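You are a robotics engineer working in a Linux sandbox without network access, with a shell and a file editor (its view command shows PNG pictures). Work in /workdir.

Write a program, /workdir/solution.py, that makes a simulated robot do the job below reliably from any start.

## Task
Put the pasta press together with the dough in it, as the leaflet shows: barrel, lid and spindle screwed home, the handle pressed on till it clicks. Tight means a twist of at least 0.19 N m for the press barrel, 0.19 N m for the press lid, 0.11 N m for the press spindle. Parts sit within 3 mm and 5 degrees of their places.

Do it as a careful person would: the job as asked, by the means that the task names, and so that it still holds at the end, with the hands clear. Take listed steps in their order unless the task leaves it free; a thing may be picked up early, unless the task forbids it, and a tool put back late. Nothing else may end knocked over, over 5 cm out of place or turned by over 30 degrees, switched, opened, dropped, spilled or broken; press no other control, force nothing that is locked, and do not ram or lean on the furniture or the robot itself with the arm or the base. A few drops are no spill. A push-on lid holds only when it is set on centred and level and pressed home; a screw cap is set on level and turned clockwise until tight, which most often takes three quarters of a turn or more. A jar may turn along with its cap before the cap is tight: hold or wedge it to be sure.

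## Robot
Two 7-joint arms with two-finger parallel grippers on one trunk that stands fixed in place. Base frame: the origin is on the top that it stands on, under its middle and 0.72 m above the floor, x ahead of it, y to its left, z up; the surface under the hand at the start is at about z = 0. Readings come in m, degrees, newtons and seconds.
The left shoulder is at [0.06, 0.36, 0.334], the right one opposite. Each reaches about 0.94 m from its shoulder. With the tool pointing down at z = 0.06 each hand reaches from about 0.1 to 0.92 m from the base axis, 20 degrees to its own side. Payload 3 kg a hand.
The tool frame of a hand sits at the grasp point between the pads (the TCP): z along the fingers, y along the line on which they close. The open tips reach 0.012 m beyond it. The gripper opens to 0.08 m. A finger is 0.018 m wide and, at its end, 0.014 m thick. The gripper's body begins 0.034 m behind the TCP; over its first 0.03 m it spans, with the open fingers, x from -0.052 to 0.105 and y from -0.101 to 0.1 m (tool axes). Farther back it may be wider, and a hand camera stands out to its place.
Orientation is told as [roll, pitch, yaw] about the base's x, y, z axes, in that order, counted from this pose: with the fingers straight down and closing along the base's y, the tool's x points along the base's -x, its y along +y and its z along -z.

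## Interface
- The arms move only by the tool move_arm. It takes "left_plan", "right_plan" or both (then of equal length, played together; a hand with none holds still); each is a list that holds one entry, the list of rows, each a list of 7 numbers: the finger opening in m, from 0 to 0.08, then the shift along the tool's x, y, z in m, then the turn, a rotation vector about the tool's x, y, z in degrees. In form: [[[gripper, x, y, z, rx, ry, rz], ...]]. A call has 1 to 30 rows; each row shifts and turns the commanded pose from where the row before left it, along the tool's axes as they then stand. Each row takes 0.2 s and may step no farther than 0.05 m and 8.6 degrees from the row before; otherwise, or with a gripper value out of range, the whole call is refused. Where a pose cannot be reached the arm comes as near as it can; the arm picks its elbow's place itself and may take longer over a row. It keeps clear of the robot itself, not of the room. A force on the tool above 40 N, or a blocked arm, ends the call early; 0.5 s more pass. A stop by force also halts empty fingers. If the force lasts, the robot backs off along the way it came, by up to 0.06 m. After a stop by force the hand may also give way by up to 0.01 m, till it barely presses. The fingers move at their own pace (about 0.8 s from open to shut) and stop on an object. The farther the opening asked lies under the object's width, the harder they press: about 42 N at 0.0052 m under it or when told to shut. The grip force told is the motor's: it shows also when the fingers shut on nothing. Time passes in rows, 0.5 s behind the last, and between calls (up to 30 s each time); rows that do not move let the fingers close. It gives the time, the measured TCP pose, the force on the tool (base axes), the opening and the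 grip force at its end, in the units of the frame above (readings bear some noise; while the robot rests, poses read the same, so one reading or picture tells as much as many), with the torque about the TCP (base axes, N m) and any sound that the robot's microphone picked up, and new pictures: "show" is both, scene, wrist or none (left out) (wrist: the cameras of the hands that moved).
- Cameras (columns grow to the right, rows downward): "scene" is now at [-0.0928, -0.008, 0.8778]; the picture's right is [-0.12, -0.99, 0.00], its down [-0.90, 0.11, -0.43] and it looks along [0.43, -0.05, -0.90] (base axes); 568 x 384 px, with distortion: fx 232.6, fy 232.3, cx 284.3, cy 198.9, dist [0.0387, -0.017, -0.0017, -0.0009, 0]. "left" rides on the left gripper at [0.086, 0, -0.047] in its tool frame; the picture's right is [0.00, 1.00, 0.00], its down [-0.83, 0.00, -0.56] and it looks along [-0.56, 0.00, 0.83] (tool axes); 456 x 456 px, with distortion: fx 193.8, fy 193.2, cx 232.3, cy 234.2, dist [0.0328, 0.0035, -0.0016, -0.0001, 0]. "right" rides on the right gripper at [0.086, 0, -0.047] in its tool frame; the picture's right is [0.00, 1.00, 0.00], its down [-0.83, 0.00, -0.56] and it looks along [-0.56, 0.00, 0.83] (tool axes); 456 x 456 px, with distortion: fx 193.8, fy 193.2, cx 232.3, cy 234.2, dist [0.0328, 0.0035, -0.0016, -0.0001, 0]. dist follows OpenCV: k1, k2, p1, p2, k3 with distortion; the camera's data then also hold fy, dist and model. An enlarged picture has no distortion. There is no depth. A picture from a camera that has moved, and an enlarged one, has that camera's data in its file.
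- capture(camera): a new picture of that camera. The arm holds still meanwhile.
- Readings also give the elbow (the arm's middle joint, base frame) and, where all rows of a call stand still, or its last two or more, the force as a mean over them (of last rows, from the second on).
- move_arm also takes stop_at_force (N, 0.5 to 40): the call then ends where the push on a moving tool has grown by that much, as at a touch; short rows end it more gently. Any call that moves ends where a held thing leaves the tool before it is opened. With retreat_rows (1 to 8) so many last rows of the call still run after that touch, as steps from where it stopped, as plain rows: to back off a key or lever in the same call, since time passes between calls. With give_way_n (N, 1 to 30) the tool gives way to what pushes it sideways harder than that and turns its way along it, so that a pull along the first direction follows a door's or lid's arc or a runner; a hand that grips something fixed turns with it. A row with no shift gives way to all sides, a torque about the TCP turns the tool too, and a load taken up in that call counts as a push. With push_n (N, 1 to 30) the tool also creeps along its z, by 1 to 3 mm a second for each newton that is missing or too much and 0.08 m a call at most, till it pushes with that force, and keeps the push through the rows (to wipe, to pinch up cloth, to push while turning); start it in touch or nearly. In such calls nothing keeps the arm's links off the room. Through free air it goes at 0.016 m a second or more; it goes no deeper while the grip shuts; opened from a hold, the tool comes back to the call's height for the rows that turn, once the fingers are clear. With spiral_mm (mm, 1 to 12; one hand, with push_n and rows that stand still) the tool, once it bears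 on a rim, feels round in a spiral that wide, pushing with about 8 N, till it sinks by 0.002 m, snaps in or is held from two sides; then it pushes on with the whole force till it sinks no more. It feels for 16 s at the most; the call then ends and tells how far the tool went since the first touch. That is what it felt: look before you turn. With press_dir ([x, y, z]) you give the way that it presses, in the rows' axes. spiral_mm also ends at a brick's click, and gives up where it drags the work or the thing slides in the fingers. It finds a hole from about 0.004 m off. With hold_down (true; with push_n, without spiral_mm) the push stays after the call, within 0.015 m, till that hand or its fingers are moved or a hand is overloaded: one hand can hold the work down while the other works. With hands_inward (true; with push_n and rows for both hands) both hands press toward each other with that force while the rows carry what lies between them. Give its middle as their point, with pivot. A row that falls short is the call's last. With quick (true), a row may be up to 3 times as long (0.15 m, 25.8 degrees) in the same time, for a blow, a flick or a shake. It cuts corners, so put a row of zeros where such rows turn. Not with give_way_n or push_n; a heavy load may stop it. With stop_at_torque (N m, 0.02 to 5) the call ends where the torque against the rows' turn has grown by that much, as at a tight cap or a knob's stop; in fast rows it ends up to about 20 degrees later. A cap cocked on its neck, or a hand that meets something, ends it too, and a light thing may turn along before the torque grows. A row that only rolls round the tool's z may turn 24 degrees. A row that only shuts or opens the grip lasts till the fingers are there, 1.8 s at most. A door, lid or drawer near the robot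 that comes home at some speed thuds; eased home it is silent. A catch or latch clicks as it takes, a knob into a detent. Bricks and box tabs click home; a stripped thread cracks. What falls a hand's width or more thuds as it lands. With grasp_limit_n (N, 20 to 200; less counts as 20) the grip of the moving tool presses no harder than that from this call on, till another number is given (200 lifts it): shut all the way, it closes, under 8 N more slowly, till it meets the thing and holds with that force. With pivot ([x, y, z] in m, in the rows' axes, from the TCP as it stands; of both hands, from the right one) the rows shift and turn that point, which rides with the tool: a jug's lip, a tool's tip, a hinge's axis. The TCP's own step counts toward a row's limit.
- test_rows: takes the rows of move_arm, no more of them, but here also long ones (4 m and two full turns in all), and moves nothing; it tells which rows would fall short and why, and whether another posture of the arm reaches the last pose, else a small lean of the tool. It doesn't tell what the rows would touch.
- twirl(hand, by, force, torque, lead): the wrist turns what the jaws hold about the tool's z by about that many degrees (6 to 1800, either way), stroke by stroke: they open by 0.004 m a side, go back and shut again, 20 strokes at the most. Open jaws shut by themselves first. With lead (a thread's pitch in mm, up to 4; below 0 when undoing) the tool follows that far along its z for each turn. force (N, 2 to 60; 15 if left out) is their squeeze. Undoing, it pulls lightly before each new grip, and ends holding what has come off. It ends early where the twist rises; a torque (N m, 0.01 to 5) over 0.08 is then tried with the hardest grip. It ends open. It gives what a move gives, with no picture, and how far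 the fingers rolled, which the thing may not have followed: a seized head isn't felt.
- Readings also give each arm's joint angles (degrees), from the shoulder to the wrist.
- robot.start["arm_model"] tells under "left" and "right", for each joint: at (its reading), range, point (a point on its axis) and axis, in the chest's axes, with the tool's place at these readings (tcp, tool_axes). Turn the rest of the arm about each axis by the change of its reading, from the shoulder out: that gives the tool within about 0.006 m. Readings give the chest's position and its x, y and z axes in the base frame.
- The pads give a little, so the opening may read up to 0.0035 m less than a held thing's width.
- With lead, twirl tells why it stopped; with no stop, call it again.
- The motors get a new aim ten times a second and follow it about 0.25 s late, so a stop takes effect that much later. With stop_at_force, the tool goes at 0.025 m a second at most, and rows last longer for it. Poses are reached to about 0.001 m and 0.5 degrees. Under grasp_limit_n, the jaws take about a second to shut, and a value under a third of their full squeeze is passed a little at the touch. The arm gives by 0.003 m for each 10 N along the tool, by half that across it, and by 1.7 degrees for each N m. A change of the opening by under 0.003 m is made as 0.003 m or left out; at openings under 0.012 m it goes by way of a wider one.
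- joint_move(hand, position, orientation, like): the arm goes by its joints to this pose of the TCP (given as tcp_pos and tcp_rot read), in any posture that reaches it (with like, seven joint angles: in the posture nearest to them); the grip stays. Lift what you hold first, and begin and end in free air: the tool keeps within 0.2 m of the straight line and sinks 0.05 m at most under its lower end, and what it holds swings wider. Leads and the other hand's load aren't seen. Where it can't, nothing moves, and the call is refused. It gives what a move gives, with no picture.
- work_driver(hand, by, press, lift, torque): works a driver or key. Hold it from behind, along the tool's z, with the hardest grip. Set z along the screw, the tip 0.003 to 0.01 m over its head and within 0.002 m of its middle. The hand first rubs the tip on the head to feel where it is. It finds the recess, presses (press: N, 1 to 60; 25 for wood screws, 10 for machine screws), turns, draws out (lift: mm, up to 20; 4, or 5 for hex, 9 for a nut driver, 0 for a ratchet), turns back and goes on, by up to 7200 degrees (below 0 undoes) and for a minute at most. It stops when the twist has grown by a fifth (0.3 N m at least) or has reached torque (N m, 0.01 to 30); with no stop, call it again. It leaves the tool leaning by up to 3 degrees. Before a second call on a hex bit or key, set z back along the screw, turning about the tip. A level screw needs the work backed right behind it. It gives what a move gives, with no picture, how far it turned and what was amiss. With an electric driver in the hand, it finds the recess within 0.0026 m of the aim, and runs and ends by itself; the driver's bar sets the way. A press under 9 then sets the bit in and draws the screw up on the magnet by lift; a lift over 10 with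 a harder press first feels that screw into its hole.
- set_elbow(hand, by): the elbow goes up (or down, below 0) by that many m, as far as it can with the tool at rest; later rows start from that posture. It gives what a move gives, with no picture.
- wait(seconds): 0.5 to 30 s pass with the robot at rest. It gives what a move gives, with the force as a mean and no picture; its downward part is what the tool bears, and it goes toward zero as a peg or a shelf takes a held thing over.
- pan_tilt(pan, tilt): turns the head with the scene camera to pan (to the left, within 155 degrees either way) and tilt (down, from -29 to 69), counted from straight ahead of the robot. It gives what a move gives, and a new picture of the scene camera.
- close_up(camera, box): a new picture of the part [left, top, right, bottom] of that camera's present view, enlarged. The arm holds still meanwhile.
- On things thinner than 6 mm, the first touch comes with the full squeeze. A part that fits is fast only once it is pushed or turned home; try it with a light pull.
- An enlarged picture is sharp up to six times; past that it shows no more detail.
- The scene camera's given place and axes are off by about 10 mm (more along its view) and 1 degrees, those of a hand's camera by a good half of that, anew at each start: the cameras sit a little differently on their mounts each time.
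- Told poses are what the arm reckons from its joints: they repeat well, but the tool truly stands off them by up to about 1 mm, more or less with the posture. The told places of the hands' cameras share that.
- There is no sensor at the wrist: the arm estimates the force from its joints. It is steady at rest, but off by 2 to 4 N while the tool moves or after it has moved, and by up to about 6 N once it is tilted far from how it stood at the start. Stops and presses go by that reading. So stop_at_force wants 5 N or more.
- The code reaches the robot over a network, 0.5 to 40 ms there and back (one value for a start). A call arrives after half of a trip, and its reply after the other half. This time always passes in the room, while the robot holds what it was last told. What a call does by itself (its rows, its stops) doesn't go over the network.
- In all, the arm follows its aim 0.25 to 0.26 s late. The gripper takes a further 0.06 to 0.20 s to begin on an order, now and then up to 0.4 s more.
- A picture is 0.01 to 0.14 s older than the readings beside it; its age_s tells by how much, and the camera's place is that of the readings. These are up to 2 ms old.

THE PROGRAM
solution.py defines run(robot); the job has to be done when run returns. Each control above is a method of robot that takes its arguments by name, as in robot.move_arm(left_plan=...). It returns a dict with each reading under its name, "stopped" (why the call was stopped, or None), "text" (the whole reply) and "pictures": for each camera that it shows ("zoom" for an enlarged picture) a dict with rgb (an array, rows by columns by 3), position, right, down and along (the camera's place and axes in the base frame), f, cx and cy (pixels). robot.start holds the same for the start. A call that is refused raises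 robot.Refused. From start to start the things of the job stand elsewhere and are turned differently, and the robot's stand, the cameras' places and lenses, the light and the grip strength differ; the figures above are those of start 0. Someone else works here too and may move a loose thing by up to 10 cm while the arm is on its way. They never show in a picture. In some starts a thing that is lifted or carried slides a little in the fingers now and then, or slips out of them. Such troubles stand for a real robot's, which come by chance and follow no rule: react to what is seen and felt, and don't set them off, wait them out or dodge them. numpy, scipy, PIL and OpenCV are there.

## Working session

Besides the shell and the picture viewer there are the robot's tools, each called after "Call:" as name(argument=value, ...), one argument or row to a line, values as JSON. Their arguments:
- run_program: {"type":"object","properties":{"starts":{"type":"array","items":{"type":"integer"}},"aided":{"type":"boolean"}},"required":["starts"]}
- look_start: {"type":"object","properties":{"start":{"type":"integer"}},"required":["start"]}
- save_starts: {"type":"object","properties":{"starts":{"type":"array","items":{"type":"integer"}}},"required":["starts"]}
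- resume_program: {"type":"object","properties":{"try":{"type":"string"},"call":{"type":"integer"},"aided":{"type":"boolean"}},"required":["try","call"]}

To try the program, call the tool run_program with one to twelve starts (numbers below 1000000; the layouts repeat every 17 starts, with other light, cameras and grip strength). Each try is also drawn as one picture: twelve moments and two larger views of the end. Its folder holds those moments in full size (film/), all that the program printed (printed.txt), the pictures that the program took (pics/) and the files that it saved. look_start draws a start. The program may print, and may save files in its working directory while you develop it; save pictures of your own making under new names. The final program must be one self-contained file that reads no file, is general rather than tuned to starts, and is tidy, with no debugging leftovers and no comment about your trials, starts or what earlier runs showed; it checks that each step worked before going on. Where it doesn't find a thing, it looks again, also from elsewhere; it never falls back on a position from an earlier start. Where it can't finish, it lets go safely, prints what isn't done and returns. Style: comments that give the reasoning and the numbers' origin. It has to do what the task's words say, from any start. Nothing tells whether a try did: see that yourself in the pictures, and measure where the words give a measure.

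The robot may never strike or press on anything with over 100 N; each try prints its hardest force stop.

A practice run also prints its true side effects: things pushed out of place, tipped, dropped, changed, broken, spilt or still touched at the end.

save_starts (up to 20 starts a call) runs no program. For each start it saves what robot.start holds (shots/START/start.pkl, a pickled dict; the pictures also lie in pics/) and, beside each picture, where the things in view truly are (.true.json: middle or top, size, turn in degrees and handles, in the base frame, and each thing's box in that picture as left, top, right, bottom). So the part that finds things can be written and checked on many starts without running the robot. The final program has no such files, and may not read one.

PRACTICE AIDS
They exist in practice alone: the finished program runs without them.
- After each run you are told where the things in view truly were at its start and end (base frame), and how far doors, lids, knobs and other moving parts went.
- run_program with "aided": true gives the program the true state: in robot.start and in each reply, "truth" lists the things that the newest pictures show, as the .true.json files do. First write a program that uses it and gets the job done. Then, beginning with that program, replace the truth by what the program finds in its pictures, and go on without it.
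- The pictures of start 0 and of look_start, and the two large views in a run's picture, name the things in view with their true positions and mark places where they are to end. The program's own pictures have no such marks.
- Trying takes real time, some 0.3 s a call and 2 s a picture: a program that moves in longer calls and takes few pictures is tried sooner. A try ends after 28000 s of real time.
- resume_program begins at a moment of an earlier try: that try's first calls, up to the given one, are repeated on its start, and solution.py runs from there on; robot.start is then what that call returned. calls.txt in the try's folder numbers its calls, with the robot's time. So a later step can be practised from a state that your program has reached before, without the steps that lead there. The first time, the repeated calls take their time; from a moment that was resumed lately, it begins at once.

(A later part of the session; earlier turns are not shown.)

```bash
cd /workdir/dev; cat src/90_job.py; cat src/86_routes.py
```

```text
# -------------------------------------------------------------------- the job

class Job:
    ROUNDS = 40  # moves and mishaps that one part may take
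    SEARCHES = 3  # of the whole table for one thing, in vain

    def __init__(self, robot):
        self.scene = Scene()
        self.mover = Mover(Link(robot), self.scene)
        self.looker = Looker(self.mover)
        self.handler = Handler(self.looker)
        self.to_do = list(SEATS)
        self.last_seen = {}  # of things that were lost: the spot near which to look first
        self.tries = 0  # to put the part down out of its present hold

    def work(self):
        for arm in self.mover.arms:
            self.looker.calibrate(arm)
        self.looker.survey([STAND, HOLDER, *SEATS, BOARD])
        self.mover.floor = 0.0
        while self.to_do:
            self.mover.restless = 0.0
            if not self.persist(self.advance, self.to_do[0], self.ROUNDS):
                return
            self.to_do.pop(0)

    def persist(self, step, part, rounds):
        """Repeat a step until it says that it is through, with a fresh start after each trouble."""
        trouble = None
        for _ in range(rounds):
            try:
                if trouble:
                    trouble = None
                    self.withdraw()
                if step(part):
                    return True
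            except Trouble as new:
                print(f"{part.name}: {new}")
                trouble = new
                self.mover.restless += 0.15
                if isinstance(trouble, Hindered):
                    self.mover.shun()
                if isinstance(trouble, Lost):
                    self.last_seen[trouble.part] = trouble.spot
                    self.scene.loose.pop(trouble.part, None)
                    self.scene.fitted.pop(trouble.part, None)
                    self.scene.hole = None
        return False

    def withdraw(self):
        """Lift the hand out of whatever it was at."""
        arm = self.mover.carrier or self.mover.active
        if arm and arm.tool[2, 3] < 0.34:
            arm.slide(shifted(arm.tool, LIFT * Z), 5 * MM, stop_at_force=12)

    def advance(self, part):
        """Do the next thing that the part needs, as things now stand. True once it is home."""
        scene, handler, arm = self.scene, self.handler, self.mover.carrier
        if STAND not in scene.loose:
            self.find(STAND)
        elif HOLDER in self.last_seen:  # it can be done without, so one search has to do
            self.looker.survey([HOLDER], self.last_seen.pop(HOLDER))
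        elif part in scene.fitted:
            return self.finish(part)
        elif arm:
            route = Router(self.mover, part).next(arm, self.tries < 3)
            if not route.moves:
                raise Trouble("there is no place to put it")
            self.tries = 0 if route.taker else self.tries + 1
            (handler.hand_over if route.taker else handler.put)(route)
        elif part not in scene.loose:
            self.find(part)
        elif part is HANDLE and scene.hole is None:
            self.looker.find_hole()
        else:
            route = Router(self.mover, part).first()
            if not route.moves:
                raise Lost(part, scene.loose[part][:3, 3], "no hand can take it")
            self.tries = 0
            (handler.take if route.hold else handler.drag)(part, route)
        return False

    def find(self, thing):
        """A part that was lost over the press may well have fallen into its place."""
        scene, spot = self.scene, self.last_seen.get(thing)
        over_press = thing is not STAND and spot is not None and np.hypot(*(spot - scene.on_axis(0)[:3, 3])[:2]) < 0.05
        for _ in range(self.SEARCHES):
            at = self.looker.in_press(thing) if over_press else None
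            if at is None:
                self.looker.survey([thing], spot)
            elif thing is HANDLE:  # it cannot be pressed home from a hold that is not known
                scene.loose[thing] = at
            else:
                scene.fitted[thing] = at[2, 3]
            if thing in scene.loose or thing in scene.fitted:
                return
            self.mover.restless += 0.3
        raise Hopeless(f"the {thing.name} is nowhere to be seen")

    def finish(self, part):
        """Screw or press a part that rests in its place, and see that it is home."""
        seat, handler = SEATS[part], self.handler
        turns = handler.screw(part) if seat.lead else None
        # The click, and getting tight after just the thread's length, are the surest signs; else the camera tells.
        if part is HANDLE and self.mover.carrier:
            handler.press(self.mover.carrier)
        elif turns is None or abs(turns - seat.turns) > 0.7:
            at = self.looker.in_press(part)
            if at is None:
                raise Lost(part, self.scene.on_axis(0)[:3, 3], "it does not sit in its place")
            # Where it is down and no stop came, the fingers have slipped round it, which takes more than the twist needed.
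            if seat.lead and at[2, 3] > seat.home + seat.doubt:
                handler.unscrew(part)
                raise Trouble("it has not run down its thread")
        self.scene.fitted[part] = seat.home
        return True

    def set_down(self, part):
        arm = self.mover.carrier
        route = Router(self.mover, part).lay_down(arm, arm.held.hold) if arm else Route()
        if route.moves:
            self.handler.put(route)
        return not self.mover.carrier

    def leave(self):
        """Empty hands, clear of the table."""
        if self.mover.carrier:
            self.persist(self.set_down, self.mover.carrier.held.part, 4)
        for arm in self.mover.arms:
            with contextlib.suppress(Trouble):
                if arm.held:  # no bare place was within reach: it goes onto what lies below
                    self.handler.feel(arm, shifted(arm.tool, -arm.tool[2, 3] * Z), 4 * MM)
                    self.handler.let_go(arm)
                self.mover.park(arm)


def run(robot):
    job = Job(robot)
    try:
        job.work()
    except (Trouble, Hopeless) as why:
        print(f"Stopped: {why}.")
    finally:
        job.leave()
        print("Not done: " + ", ".join(part.name for part in job.to_do) if job.to_do else "The press is together.")
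# ------------------------------------------ choosing how a part gets to the press

DETOUR = 2.0  # the merit that it costs to let go of a part on the way
MEETINGS = grid((0.3, 0.42), (-0.2, 0, 0.2), (0.2, 0.34))  # places where both hands can reach in sideways


class Route(NamedTuple):
    """The next thing that an arm does with a part, with the merit of all that has to follow."""
    merit: float = -np.inf
    arm: Optional[Arm] = None
    hold: Optional[Hold] = None
    moves: tuple = ()
    seat: Optional[Seat] = None  # in putting: the seat, and the pose of what bears it
    base: Optional[np.ndarray] = None
    taker: Optional["Route"] = None  # in handing over: what the other arm does


def best(routes):
    return max(routes, key=lambda route: route.merit, default=Route())


def jaw_room(hold):
    return min(hold.width + CLEARANCE, WIDE)


class Router:
    """Weighs the ways of one part, for the table as it now is. Where no hold does for both taking
    it and fitting it, it is stood upright on the way and taken again, or passed to the other hand."""

    def __init__(self, mover, part):
        self.mover, self.scene, self.part = mover, mover.scene, part
        self.spaces = {arm: mover.space(arm, (part,)) for arm in mover.arms}
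        self.fittings = {}
        # A spindle that lies always has to be stood up on the way.
        self.lying_spindle = part is SPINDLE and part in self.scene.loose and self.scene.loose[part][2, 2] < 0.7
        self.footprint = cKDTree(np.vstack([self.scene.rough[:, :2], [[-1, 0]]]))

    def take(self, arm, hold, at, tight):
        """In a tight place the hand is turned in finer steps, and may come from straight above."""
        tools = np.array(alike(self.part, at, 7.5 if tight else 15)) @ hold.grasp
        leeway = max(2.5 * MM, hold.width / 10 * tight)  # a thick part stays between the pads when the hand is raised
        tools = tools[(tools[:, 2, 2] < -0.15) & (lowest_finger(tools, jaw_room(hold)) > -leeway)]
        tools = off_table(tools, jaw_room(hold))
        starts = backed(tools, STAND_OFF)
        if tight:
            tools, starts = np.vstack([tools, tools]), np.vstack([starts, shifted(tools, 0.055 * Z)])
        strokes = np.stack([starts, (starts + 2 * tools) / 3, tools, shifted(tools, LIFT * Z)], 1)
        moves = self.mover.moves(self.spaces[arm], strokes, jaw_room(hold),
                                 hold.cost + np.abs(tools[:, 2, 1]) + self.risks(tools))
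        return Route(moves[0].merit, arm, hold, moves) if moves else Route()

    def risks(self, tools):
        """The relief can miss a thin rail, so the palm had better not be low over anything at all;
        nor is a grasp tried again the way in which it went wrong."""
        palm = apply(tools, PALM_BALLS[::3, :3])
        over = self.footprint.query(palm[..., :2], distance_upper_bound=0.015)[0] < np.inf
        risks = 0.7 * (over & (palm[..., 2] < 0.1)).any(1)
        for bad in self.mover.mishaps:
            like = np.abs(tools[:, :3, 1] @ bad[:3, 1]) * (tools[:, :3, 2] @ bad[:3, 2])
            risks += 2 * like ** 6 * (np.linalg.norm(tools[:, :3, 3] - bad[:3, 3], axis=1) < 0.03)
        return risks

    def put(self, arm, hold, seat, base, attitude=np.eye(4)):
        """Each stroke passes the pose for looking at the seat, the one over it, the one in it and the retreat."""
        height = release_height(seat, hold)
        if height is None or (attitude @ hold.grasp)[2, 2] > 0.05:
            return Route()
        tools = base @ pose(rotation=turn(Z, np.arange(0, 360, 15))) @ attitude @ hold.grasp
        over, down = shifted(tools, (seat.mouth + HOVER) * Z), shifted(tools, height * Z)
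        look = over @ lookout(self.part, hold, seat) if seat.guide else backed(over, 0.03)
        # The fingers come within 2 mm of a bore's rim by design, so that is no obstacle.
        space = self.mover.space(arm, (self.part, seat.guide)) if seat.inside else self.spaces[arm]
        moves = self.mover.moves(space, np.stack([look, over, down, backed(down, LIFT)], 1), jaw_room(hold),
                                 spin=(-50, 50) if seat.guide is SQUARE or seat.guide is LID else (0, 0),
                                 least=-MM if OWNER.get(seat.guide) is STAND else MM)
        return Route(moves[0].merit, arm, hold, moves, seat, base) if moves else Route()

    def fit(self, arm, hold):
        key = arm, hold.grasp.tobytes()
        if key not in self.fittings:
            self.fittings[key] = (self.put(arm, hold, SEATS[self.part], self.scene.loose[STAND])
                                  if serves(self.part, hold) else Route())
        return self.fittings[key]

    def fetch(self, at, onward, tight=False):
        """The best grasp of the part at a pose, given the merit of going on from each hold."""
        holds = HOLDS[self.part] + SPARE_HOLDS.get(self.part, []) * tight
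        routes = [self.take(arm, hold, at, tight) for hold in holds for arm in self.mover.arms
                  if onward != self.fit or self.fit(arm, hold).moves]
        found = Route()
        for route in sorted(routes, key=lambda route: -route.merit)[:10]:
            if route.merit - 0.2 > found.merit:  # going on costs at least that
                found = best([found, route._replace(merit=route.merit + onward(route.arm, route.hold).merit)])
        return found

    def spots(self):
        return self.scene.spots(self.part)

    def stations(self):
        """Where the part can stand and then go straight to the press: (merit, seat, base)."""
        if self.part is SPINDLE:
            places = [(IN_HOLDER, self.scene.loose[HOLDER])] if HOLDER in self.scene.loose else []
        else:
            places = [(ON_SPOT, spot) for spot in self.spots]
        return [(self.fetch(shifted(base, seat.rest * Z), self.fit).merit, seat, base) for seat, base in places]

    def stand_up(self, arm, hold):
        found = Route()
        for merit, seat, base in sorted(self.stations, key=lambda s: -s[0]):
            if merit - DETOUR - 0.25 > found.merit:
                route = self.put(arm, hold, seat, base)
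                found = best([found, route._replace(merit=route.merit + merit - DETOUR)])
        return found

    def lay_down(self, arm, hold):
        """Out of the hand onto a bare place, where a better hold may be had."""
        attitudes = [rest @ pose(rotation=turn(Z, half)) for rest, _ in self.part.rests[:3] for half in (0, 180)]
        attitude = min(attitudes, key=lambda a: (a @ hold.grasp)[2, 2])  # the hand most nearly from above
        route = best(self.put(arm, hold, ON_SPOT, spot, attitude) for spot in self.spots)
        if not route.moves:
            return route
        at = route.moves[0].stroke[2] @ inverse(hold.grasp)
        onward = best(self.fetch(at, way) for way in (self.fit, self.stand_up))
        return route._replace(merit=route.merit + max(onward.merit, -5 * DETOUR) - DETOUR)

    def hand_over(self, arm, hold):
        """Of the holds in which the other hand gets on, the best that leaves room between the hands."""
        taker, giver, offers = self.mover.partner(arm), hand_balls(jaw_room(hold)), []
        giver = np.vstack([placed(backed(hold.grasp, by), giver) for by in (0, 0.02)])
        for take in HOLDS[self.part]:
            if angle_between(take.grasp[:3, 2], -Z) > 50:
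                continue
            hand, grasps = hand_balls(jaw_room(take)), np.array(alike(self.part, np.eye(4), 30)) @ take.grasp
            rooms = np.min([ball_gaps(apply(backed(grasps, by), hand[:, :3]), hand[:, 3], giver[:, :3], giver[:, 3])
                            for by in (0, 0.02)], 0)
            if rooms.max() > 3 * MM:
                onward = self.fit(taker, take).merit
                onward = onward if np.isfinite(onward) else self.stand_up(taker, take).merit
                offers += [(onward - take.cost - shortfall(room, 0.015), take, grasp)
                           for room, grasp in zip(rooms, grasps) if room > max(rooms.max() - 2 * MM, 3 * MM)]
        offers = sorted((offer for offer in offers if np.isfinite(offer[0])), key=lambda offer: -offer[0])
        return best(self.meet(arm, hold, take, grasp, merit - 1.5 * DETOUR) for merit, take, grasp in offers[:2])

    def meet(self, arm, hold, take, grasp, merit):
        """A pose of the part in the air at which each hand comes from its own side."""
        mover, taker = self.mover, self.mover.partner(arm)
        crosswise = aligning(unit(hold.grasp[:3, 2] - grasp[:3, 2]), -np.sign(SHOULDER[arm.side][1]) * Y)
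        frames = pose(MEETINGS[:, None], turn(Y, np.arange(0, 360, 30)) @ crosswise).reshape(-1, 4, 4)
        frames = frames @ pose(-self.part.shape.middle)
        giving = np.stack([frames @ hold.grasp, backed(frames @ hold.grasp, 0.06)], 1)
        taking = np.stack([backed(frames @ grasp, STAND_OFF), frames @ grasp], 1)
        apart = {move.choice: move.merit for move in mover.moves(self.spaces[taker], taking, jaw_room(take))}
        gives = [move for move in mover.moves(self.spaces[arm], giving, jaw_room(hold)) if move.choice in apart]
        for give in sorted(gives, key=lambda move: -move.merit - apart[move.choice])[:6]:
            space = mover.space(taker, (self.part,), link_balls(arm.side, give.joints))
            for move in mover.moves(space, taking[[give.choice]], jaw_room(take)):
                return Route(merit + give.merit + move.merit, arm, hold, [give], taker=Route(0, taker, take, [move]))
        return Route()

    def choose(self, weigh):
        """The ways on, from the plainest; a longer one is weighed only where it may be better."""
        route = Route()
        for onward, enough in ((self.fit, 1.75), (self.stand_up, 4), (self.lay_down, 4.5), (self.hand_over, 0)):
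            route = best([route, weigh(onward)])
            if route.merit > -enough * DETOUR:
                break
        return route

    def direct(self, at):
        """How to take the part from where it lies."""
        route = self.choose(lambda onward: self.fetch(at, onward))
        if route.merit > -DETOUR * (1 + self.lying_spindle):
            return route
        return best([route, self.choose(lambda onward: self.fetch(at, onward, True))])

    def slides(self, at):
        """The ways along which the part can slide over the table, the shortest first, each as its
        shifts in steps of 1 cm. What could roll is only slid lengthwise."""
        body, points = apply(at, self.part.cloud[::3]), self.scene.points(self.part)
        walls = cKDTree(points[points[:, 2] > body[:, 2].min() + 2 * MM, :2])
        feet = FIXED_BALLS[FIXED_BALLS[:, 2] < 0.06]

        def room(shift):
            plan = (body + shift)[:, :2]
            return min(walls.query(plan)[0].min(), ball_gaps(plan, np.zeros(len(plan)), feet[:, :2], feet[:, 3]))

        rolls = self.part is not HANDLE and abs(at[2, 2]) < 0.9
        steps = np.outer((1, -1), at[:3, 2] * [1, 1, 0]) if rolls else grid((0, 1, -1), (0, 1, -1), [0])[1:]
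        ways, reached, least = [np.zeros((1, 3))], {(0, 0, 0)}, min(room(0) - 2 * MM, 8 * MM)
        for way in ways:
            for shift in way[-1] + 0.01 * steps[np.argsort(np.linalg.norm(steps, axis=1), kind="stable")]:
                key = tuple(np.round(shift / MM))
                if key not in reached and len(way) < 24 and body[:, 0].min() + shift[0] > min(body[:, 0].min() - 0.01, 0.05):
                    reached.add(key)
                    ways += [np.vstack([way, shift])] * int(room(shift) > least)
        return ways[1:]

    def drag(self, at):
        """Closed fingertips, pressed on the part's top, draw it to where there is room for a grasp."""
        body, mover, found, goals = apply(at, self.part.cloud), self.mover, Route(), [np.zeros(3)]
        leans = [np.eye(3), *(turn(turn(Z, way) @ X, lean) for lean in (20, 40) for way in range(0, 360, 45))]
        tools = pose(rotation=(np.array(leans)[:, None] @ turn(Z, np.arange(0, 360, 20)) @ TOOL_DOWN).reshape(-1, 3, 3))
        # A leaning hand touches with the lowest edge or corner of its tips.
        corners = apply(tools, grid((-0.009, 0.009), (-0.014, 0.014), [TIP]))
        low = corners[..., 2:] < corners[..., 2:].min(1, keepdims=True) + 2 * MM
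        tools = shifted(tools, -(corners * low).sum(1) / low.sum(1))
        spots = apply(at, self.part.shape.middle + np.outer((0, 0.055, -0.055) if self.part is HANDLE else 0, X))
        spots[:, 2] = [body[np.linalg.norm((body - spot)[:, :2], axis=1) < 0.012, 2].max() for spot in spots]
        tools = np.vstack([shifted(tools, spot) for spot in spots])
        space = self.spaces[mover.arms[0]]
        tools = tools[space.hand_room(tools, 0, False) > 2 * MM]
        grasps = np.vstack([np.array(alike(self.part, at, 30)) @ hold.grasp for hold in HOLDS[self.part]])
        grasps = grasps[grasps[:, 2, 2] < -0.85]
        ways = self.slides(at)
        for way in ways:  # a few goals with plenty of room are weighed, and the farthest in any case
            if len(goals) > 6 or np.linalg.norm(way[-1] - np.array(goals), axis=1).min() < 0.035:
                continue
            if way is not ways[-1] and space.hand_room(shifted(grasps, way[-1]), WIDE, False).max() < 0.012:
                continue
            goals.append(way[-1])
            shifts = np.vstack([STAND_OFF * Z, way[:-1:3], way[-1], way[-1] + LIFT * Z])
            strokes = pose(shifts) @ tools[:, None]
            arm, moves = mover.either(lambda arm: mover.moves(self.spaces[arm], strokes, 0, 2 + 2 * tools[:, 2, 2] + self.risks(tools)))
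            if moves and moves[0].merit - 2 * DETOUR - 1 > found.merit:
                merit = moves[0].merit - 2 * DETOUR + self.direct(shifted(at, way[-1])).merit
                found = best([found, Route(merit, arm, None, moves)])
        return found

    def first(self):
        """What to do with the part where it lies; a route without a hold is a drag."""
        at = self.scene.loose[self.part]
        route = self.direct(at)
        return route if route.merit > -DETOUR * (3.5 + self.lying_spindle) else best([route, self.drag(at)])

    def next(self, arm, fresh):
        """Where to go with the part in hand. Unless its hold is fresh, the plainest way has failed."""
        hold = arm.held.hold
        failed = None if fresh else self.fit if self.fit(arm, hold).moves else self.stand_up
        return self.choose(lambda onward: Route() if onward == failed else onward(arm, hold))
```

```bash
cd /workdir/dev; cat src/10_geometry.py src/20_kinematics.py src/30_planner.py
```

```text
import contextlib
import functools
import itertools
import re
from typing import NamedTuple, Optional

import cv2
import numpy as np
from scipy import ndimage
from scipy.spatial import cKDTree
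from scipy.spatial.transform import Rotation

# ---------------------------------------------------------------- geometry
# Lengths are in m, angles in degrees; a pose is a 4 x 4 matrix.

MM = 0.001
X, Y, Z = np.eye(3)
TOOL_DOWN = np.diag([-1.0, 1.0, -1.0])  # the tool's axes at roll, pitch, yaw = 0


def unit(v):
    return v / np.maximum(np.linalg.norm(v, axis=-1, keepdims=True), 1e-12)


def turn(axis, degrees):
    """Rotation matrix about an axis; an array of angles gives an array of matrices."""
    angle = np.radians(np.asarray(degrees, float))[..., None, None]
    k = np.cross(np.eye(3), axis)
    return np.eye(3) + np.sin(angle) * k + (1 - np.cos(angle)) * (k @ k)


def pose(position=(0, 0, 0), rotation=np.eye(3)):
    position, rotation = np.asarray(position, float), np.asarray(rotation, float)
    out = np.zeros(np.broadcast_shapes(position.shape[:-1], rotation.shape[:-2]) + (4, 4))
    out[..., :3, :3], out[..., :3, 3], out[..., 3, 3] = rotation, position, 1
    return out


def inverse(frame):
    return np.linalg.inv(frame)


def apply(frame, points):
    return np.asarray(points) @ np.swapaxes(frame[..., :3, :3], -1, -2) + (
        frame[:3, 3] if frame.ndim == 2 else frame[..., None, :3, 3])


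def shifted(frame, by):
    """The pose moved by a vector in base axes."""
    return pose(by) @ frame


def nudge(six):
    """Small motion from a shift (m) and a rotation vector (radians)."""
    return pose(six[:3], Rotation.from_rotvec(six[3:6]).as_matrix())


def angle_between(a, b):
    return np.degrees(np.arccos(np.clip(unit(a) @ unit(b), -1, 1)))


def gap(a, b):
    """Distance and angle between two poses."""
    spin = Rotation.from_matrix(a[:3, :3].T @ b[:3, :3]).magnitude()
    return np.linalg.norm(a[:3, 3] - b[:3, 3]), np.degrees(spin)


def aligning(a, b):
    """The smallest rotation that takes direction a to direction b."""
    axis = np.cross(a, b)
    if np.linalg.norm(axis) < 1e-9:
        axis = np.cross(a, X if abs(a[0]) < 0.9 else Y)
    return turn(unit(axis), angle_between(a, b))


def between(a, b, count):
    """Poses along the straight way from a to b, both included."""
    share = np.linspace(0, 1, count)[:, None]
    spin = Rotation.from_matrix(a[:3, :3].T @ b[:3, :3]).as_rotvec()
    return pose(a[:3, 3] + share * (b[:3, 3] - a[:3, 3]),
                a[:3, :3] @ Rotation.from_rotvec(share * spin).as_matrix())


def grid(*axes):
    return np.stack(np.meshgrid(*axes, indexing="ij"), -1).reshape(-1, len(axes))


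# -------------------------------------------------------------- kinematics
# The chain is robot.start["arm_model"] wound back to a straight, upright arm
# (joint 6 reads 180 there), in m from the shoulder. The left arm's roll joints
# count the other way round.

SHOULDER = {"left": np.array([0.06, 0.36, 0.334]), "right": np.array([0.06, -0.36, 0.334])}
SENSE = {"left": np.array([-1, 1, -1, 1, -1, 1, -1]), "right": np.ones(7)}
STRAIGHT = np.array([0, 0, 0, 0, 0, 180, 0])
JOINT_LOW = np.array([-164, -99, -164, 6, -164, -33, -209])
JOINT_HIGH = np.array([164, 99, 164, 169, 164, 179, 119])  # the elbow's range ends early, where the forearm nears the upper arm
ELBOW, WRIST, TCP = np.array([[0.0825, 0, 0.316], [0, 0, 0.7], [0.088, 0, 0.493]])
JOINT_AXES = (Z, Y, Z, Y, Z, Y, -Z)
JOINT_POINTS = (np.zeros(3),) * 3 + (ELBOW, WRIST, WRIST, TCP)


def link_frames(side, joints):
    """Frames of the base and the seven links for rows of joint readings: (8, n, 4, 4)."""
    angles = (np.atleast_2d(joints) - STRAIGHT) * SENSE[side]
    frames = [pose(np.tile(SHOULDER[side], (len(angles), 1)))]
    for axis, point, angle in zip(JOINT_AXES, JOINT_POINTS, angles.T):
        rotation = turn(axis, angle)
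        frames.append(frames[-1] @ pose(point - rotation @ point, rotation))
    return np.array(frames)


def tool_poses(side, joints):
    return link_frames(side, joints)[7] @ pose(TCP, TOOL_DOWN)


def postures(side, tools, roll):
    """Inverse kinematics in closed form. The seventh joint's reading (roll, one for each
    tool pose) settles the arm's spare freedom; two wrist and two shoulder branches remain.
    Gives (n, 4, 7) readings, NaN where a branch does not exist or passes a joint's range."""
    def times(matrices, vectors):
        return np.einsum("...ij,...j->...i", matrices, vectors)

    def bearing(v):
        return np.degrees(np.arctan2(v[..., 0], v[..., 2]))

    def arccos(c):
        return np.degrees(np.arccos(np.where(np.abs(c) <= 1, c, np.nan)))

    def heading(v):
        return np.degrees(np.arctan2(v[..., 1], v[..., 0]))

    q7 = roll * SENSE[side][6]
    link6 = tools[:, :3, :3] @ TOOL_DOWN @ turn(Z, q7)
    wrist = tools[:, :3, 3] - SHOULDER[side] + link6 @ (WRIST - TCP)
    forearm = WRIST - ELBOW
    a, b = np.linalg.norm(ELBOW), np.linalg.norm(forearm)
    q4 = bearing(ELBOW) - bearing(forearm) + arccos(((wrist ** 2).sum(1) - a * a - b * b) / (2 * a * b))
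    in_link4 = turn(Y, -q4) @ ELBOW + forearm
    in_link6 = times(np.swapaxes(link6, 1, 2), wrist)
    spread = arccos(in_link4[:, 2] / np.hypot(in_link6[:, 0], in_link6[:, 2]))
    branches = []
    for q6 in (spread - bearing(in_link6), -spread - bearing(in_link6)):
        q5 = heading(in_link4) - heading(times(turn(Y, q6), in_link6))
        link3 = link6 @ turn(Y, -q6) @ turn(Z, -q5) @ turn(Y, -q4)
        q1, q2 = heading(link3[:, :, 2]), arccos(link3[:, 2, 2] * (1 - 1e-12))
        q3 = 180 - heading(link3[:, 2, :])
        branches += [[q1, q2, q3, q4, q5, q6, q7], [q1 + 180, -q2, q3 + 180, q4, q5, q6, q7]]
    joints = np.transpose(branches, (2, 0, 1)) * SENSE[side] + STRAIGHT
    joints = (joints - JOINT_LOW) % 360 + JOINT_LOW
    joints[~(joints <= JOINT_HIGH).all(-1)] = np.nan
    return joints


def joint_room(joints):
    """Degrees left to the nearest end of a joint's range."""
    return np.minimum(joints - JOINT_LOW, JOINT_HIGH - joints).min(-1)


# ----------------------------------------------------- the robot's own shape
# Rows of balls (x, y, z, radius). The robot keeps its links off itself but not off
# the room, so every move is first checked against this model.

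def rod(start, end, radius):
    count = int(np.linalg.norm(np.subtract(end, start)) / (0.8 * radius)) + 2
    return np.c_[np.linspace(start, end, count), np.full(count, radius)]


def rods(*each):
    return np.vstack([rod(*r) for r in each])


# Links 1 to 7, on the straight arm, from the shoulder.
LINK_BALLS = (
    rods(((0, 0, -0.16), (0, -0.07, -0.01), 0.062)),
    rods(((0, 0, 0), (0, 0.07, 0), 0.06), ((0, 0.05, 0.05), (0, 0, 0.16), 0.062)),
    rods(((0, 0, 0.2), (0.0825, 0.055, 0.316), 0.06)),
    rods(((0.0825, -0.055, 0.316), (0, 0, 0.42), 0.06)),
    rods(((0, 0, 0.45), (0, 0.01, 0.49), 0.06), ((0, 0.06, 0.55), (0, 0.09, 0.66), 0.038),
         ((0, 0.08, 0.7), (0, 0.04, 0.7), 0.054)),
    rods(((0, 0, 0.7), (0.088, 0, 0.7), 0.052), ((0.088, 0, 0.74), (0.088, 0, 0.67), 0.048)),
    rods(((0.088, 0, 0.64), (0.088, 0, 0.625), 0.046)),
)
LINK_OF_BALL = np.concatenate([[i] * len(b) for i, b in enumerate(LINK_BALLS, 1)])
LINK_RADII = np.vstack(LINK_BALLS)[:, 3]
# The head's post with its foot and bracket, in the base frame.
TRUNK_BALLS = rods(((0, 0, 0.005), (0, 0, 0.04), 0.052), ((-0.12, 0, 0.095), (0.04, 0, 0.095), 0.034),
                   ((0, 0, 0.12), (0, 0, 0.8), 0.028), ((-0.08, 0, 0.86), (-0.04, 0, 0.86), 0.11))
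ARM_BASE_BALLS = rods(((-0.09, 0, -0.28), (0, 0, -0.28), 0.08), ((0, 0, -0.25), (0, 0, -0.21), 0.066))
FIXED_BALLS = np.vstack([TRUNK_BALLS, *(ARM_BASE_BALLS + [*shoulder, 0] for shoulder in SHOULDER.values())])
# The robot stops a hand 0.1 m from the middle plane of an arm's base, well before they would touch
# (found with test_rows); with the margins that are added below, these balls come to that.
KEEP_OFF_BALLS = grid((-0.03, 0, 0.03, 0.06), (-0.36, 0.36), (0.04, 0.075, 0.11), [0.096])
# The hand in tool axes: the bar of its body, the box on its back, the camera on its stalk.
PALM_BALLS = rods(((0.008, -0.09, -0.046), (0.008, 0.09, -0.046), 0.0125),
                  ((-0.008, -0.09, -0.046), (-0.008, 0.09, -0.046), 0.0125),
                  ((0, -0.083, -0.066), (0, 0.083, -0.066), 0.023),
                  ((0, -0.08, -0.102), (0, 0.08, -0.102), 0.029),
                  ((-0.035, -0.006, -0.055), (-0.035, 0.006, -0.065), 0.022),
                  ((0.04, 0, -0.085), (0.07, 0, -0.07), 0.014), ((0.084, 0, -0.064), (0.088, 0, -0.068), 0.024))
# One finger, y counted from its pad: 18 mm wide, 14 mm thick at the tip, bent outward behind it.
FINGER_BALLS = np.array([[x, 0.007, z, 0.007] for x in (-0.003, 0.003) for z in (0.005, -0.004)]
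                        + [[0, 0.015, -0.016, 0.01], [0, 0.018, -0.028, 0.011]])
TIP = 0.012  # the fingers reach this far beyond the TCP
WIDE = 0.08  # the greatest opening


def hand_balls(opening):
    finger = FINGER_BALLS + [0, opening / 2, 0, 0]
    return np.vstack([PALM_BALLS, finger, finger * [1, -1, 1, 1]])


def link_centres(side, joints):
    frames = link_frames(side, joints)[1:]
    mirror = [1, SENSE[side][0], 1]  # the left arm is the right one's mirror image
    return np.concatenate([apply(f, b[:, :3] * mirror) for f, b in zip(frames, LINK_BALLS)], 1)


def placed(frame, balls):
    return np.c_[apply(frame, balls[:, :3]), balls[:, 3]]


def link_balls(side, joints):
    return np.c_[link_centres(side, joints)[0], LINK_RADII]


def robot_balls(side, joints):
    """One whole arm with its open hand, in the base frame."""
    return np.vstack([link_balls(side, joints), placed(tool_poses(side, joints)[0], hand_balls(WIDE))])


def ball_gaps(centres, radii, others, other_radii):
    """Least gap between two sets of balls, for each of n placings of the first (or of both)."""
    square = ((centres ** 2).sum(-1)[..., None] + (others ** 2).sum(-1)[..., None, :]
              - 2 * centres @ np.swapaxes(others, -1, -2))
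    return (np.sqrt(np.maximum(square, 0)) - radii[:, None] - other_radii).min((-1, -2))


# ------------------------------------------------------------------ planning

AMPLE = 0.04  # more room than this counts no more
ARM_MARGIN = 0.012  # the links' balls are rough, and the arm picks its own elbow in a straight move
SELF_MARGIN = 0.008
JOINT_MARGIN = 8  # degrees; nearer to the end of a joint's range, the robot refuses moves or falls short


class Space:
    """The room that one arm has, among clouds of obstacle points and beside the other arm."""

    def __init__(self, side, points, neighbour, load, floor, shunned):
        self.side, self.floor = side, floor
        self.shunned = np.reshape(shunned, (-1, 7))  # postures that have led to trouble
        self.tree = cKDTree(np.vstack([points, [[0, 0, -1]]]))
        self.load = load  # balls in tool axes
        self.robot = np.vstack([FIXED_BALLS, KEEP_OFF_BALLS, neighbour])

    def among_things(self, centres, radii):
        found = self.tree.query(centres, distance_upper_bound=radii.max() + AMPLE)[0]
        return np.minimum(found - radii, AMPLE).min(-1)

    def hand_room(self, tools, opening, table=True):
        """Room round the hand and its load. With table False, the fingers and the load may
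        come down to the table top."""
        balls = np.vstack([hand_balls(opening), self.load])
        centres, radii = apply(tools, balls[:, :3]), balls[:, 3]
        above = (centres[..., 2] - radii)[:, :None if table else len(PALM_BALLS)].min(-1) - self.floor
        return np.min([self.among_things(centres, radii), above,
                       ball_gaps(centres, radii, self.robot[:, :3], self.robot[:, 3]) - SELF_MARGIN / 2], 0)

    def arm_room(self, joints):
        """Room round the links, and between the arm's outer and inner parts."""
        centres = link_centres(self.side, joints)
        moving, inner, outer = LINK_OF_BALL >= 3, np.isin(LINK_OF_BALL, (1, 2)), LINK_OF_BALL >= 5
        hand = np.vstack([hand_balls(WIDE)[::2], self.load[::3]])
        ends = np.concatenate([centres[:, outer], apply(tool_poses(self.side, joints), hand[:, :3])], 1)
        links, radii = centres[:, moving], LINK_RADII[moving]
        forearm = np.flatnonzero(LINK_OF_BALL == 5)[:-3]
        return np.min([
            self.among_things(links, radii) - ARM_MARGIN,
            (links[..., 2] - radii).min(-1) - self.floor - ARM_MARGIN,
            (np.hypot(np.maximum(links[..., 0] + 0.05, 0), links[..., 1]) - radii).min(-1),  # not behind the post
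            # The robot refuses to come near itself, so this gap counts half.
            (ball_gaps(links, radii, self.robot[:, :3], self.robot[:, 3]) - SELF_MARGIN) / 2,
            ball_gaps(ends, np.r_[LINK_RADII[outer], hand[:, 3]], centres[:, inner], LINK_RADII[inner]) - SELF_MARGIN,
            ball_gaps(ends[:, outer.sum():], hand[:, 3], centres[:, forearm], LINK_RADII[forearm])], 0)

    def room(self, joints, opening):
        return np.minimum(self.hand_room(tool_poses(self.side, joints), opening), self.arm_room(joints))

    def rate(self, strokes, opening, near, spin=(0, 0), least=2 * MM):
        """For each stroke (n, m, 4, 4: tool poses passed in one straight move) the best posture
        at its first pose, and a merit of up to 0, or -inf where there is none. The last joint
        has to be free to turn the tool by spin (degrees back and forth) besides."""
        count, length = strokes.shape[:2]
        merit, best = np.full(count, -np.inf), np.zeros((count, 7))
        hand = self.hand_room(strokes.reshape(-1, 4, 4), opening, False).reshape(count, length).min(1)
        rolls = np.arange(JOINT_LOW[6] + JOINT_MARGIN + 1, JOINT_HIGH[6] - JOINT_MARGIN, 3.0)
        ends = rolls[:, None] + SENSE[self.side][6] * np.array(spin)
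        rolls = rolls[((ends > JOINT_LOW[6]) & (ends < JOINT_HIGH[6])).all(1)]
        for i in np.flatnonzero(hand > least):
            joints = postures(self.side, np.tile(strokes[i], (len(rolls), 1, 1)), np.repeat(rolls, length))
            joints = joints.reshape(len(rolls), length, 4, 7).swapaxes(1, 2).reshape(-1, length, 7)
            slack = joint_room(joints).min(1)
            swing = np.ptp(joints, axis=1).max(1)
            good = (slack > JOINT_MARGIN) & (swing < 50)
            joints, slack, swing = joints[good], slack[good], swing[good]
            if not len(joints):
                continue
            # Away from the joints' ends, with a bent elbow and an untwisted arm, near the given posture.
            first = joints[:, 0]
            cost = (shortfall(slack, 20) + 3 * shortfall(slack - JOINT_MARGIN, 6) + shortfall(joints[..., 3].min(1) - 27, 35)
                    + swing / 200
                    + (np.abs(first[:, 2]) + np.abs(first[:, 4])) / 600 + np.abs(first - near).sum(1) / 2000
                    + 2 * (np.abs(first[:, None] - self.shunned).max(-1) < 25).sum(1))
            order, total = np.argsort(cost), np.full(len(cost), np.inf)
            for few in (np.r_[order[:4], order[4:34:3]], order[34::4]):  # the odd ones only where the plain ones are cramped
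                if len(few) and total.min() > cost[few[0]] + 0.3:
                    arm = self.arm_room(joints[few].reshape(-1, 7)).reshape(-1, length).min(1)
                    total[few] = np.where(arm > 0, cost[few] + shortfall(arm, 0.025), np.inf)
            merit[i], best[i] = -total.min() - 2 * shortfall(hand[i], 0.025), first[np.argmin(total)]
        return merit, best

    def passable(self, a, b, opening, need):
        """Is the straight way in joint angles clear? Near an end that has less room than is
        needed, that end's room has to do."""
        span = np.abs(b - a).max()
        share = np.linspace(0, 1, int(span / 2) + 3)
        room = self.room(a + share[:, None] * (b - a), opening)
        allowed = np.minimum(room[0] + share * span * MM / 2, room[-1] + (1 - share) * span * MM / 2)
        return bool((room >= np.minimum(need, allowed - 2 * MM)).all())

    def path(self, start, goal, opening, rng):
        """Postures that lead from start to goal, or None. Two trees grow toward each other
        through random postures, then the corners are cut."""
        for need, tries in ((0.02, 150), (0.008, 500)):
            if self.passable(start, goal, opening, need):
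                return [goal]
            trees = [[[start]], [[goal]]]
            for n in range(tries):
                grow, meet = trees[n % 2], trees[1 - n % 2]
                # Most ways round lie a little above the straight one; a few need a wide detour.
                toward = start + rng.random() * (goal - start) + rng.normal(0, 10 + n / 4, 7)
                toward[1] -= 15 * rng.random()
                toward = np.clip(toward, JOINT_LOW + JOINT_MARGIN, JOINT_HIGH - JOINT_MARGIN)
                stem = min(grow, key=lambda way: np.abs(way[-1] - toward).sum())
                node = stem[-1] + (toward - stem[-1]) * min(1, 50 / np.abs(toward - stem[-1]).max())
                if self.room(node, opening)[0] < need or not self.passable(stem[-1], node, opening, need):
                    continue
                grow.append(stem + [node])
                rest = min(meet, key=lambda way: np.abs(way[-1] - node).sum())
                if self.passable(node, rest[-1], opening, need):
                    way = grow[-1] + rest[::-1]
                    return self.shortened(way[::-1] if n % 2 else way, opening, need)
        return None

    def shortened(self, way, opening, need):
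        out, i = [], 0
        while i < len(way) - 1:
            i = next((j for j in range(len(way) - 1, i + 1, -1) if self.passable(way[i], way[j], opening, need)), i + 1)
            out.append(way[i])
        return out


def shortfall(value, enough):
    """0 where there is enough, rising to 1 where there is none."""
    return np.clip(1 - value / enough, 0, 2) ** 2
```

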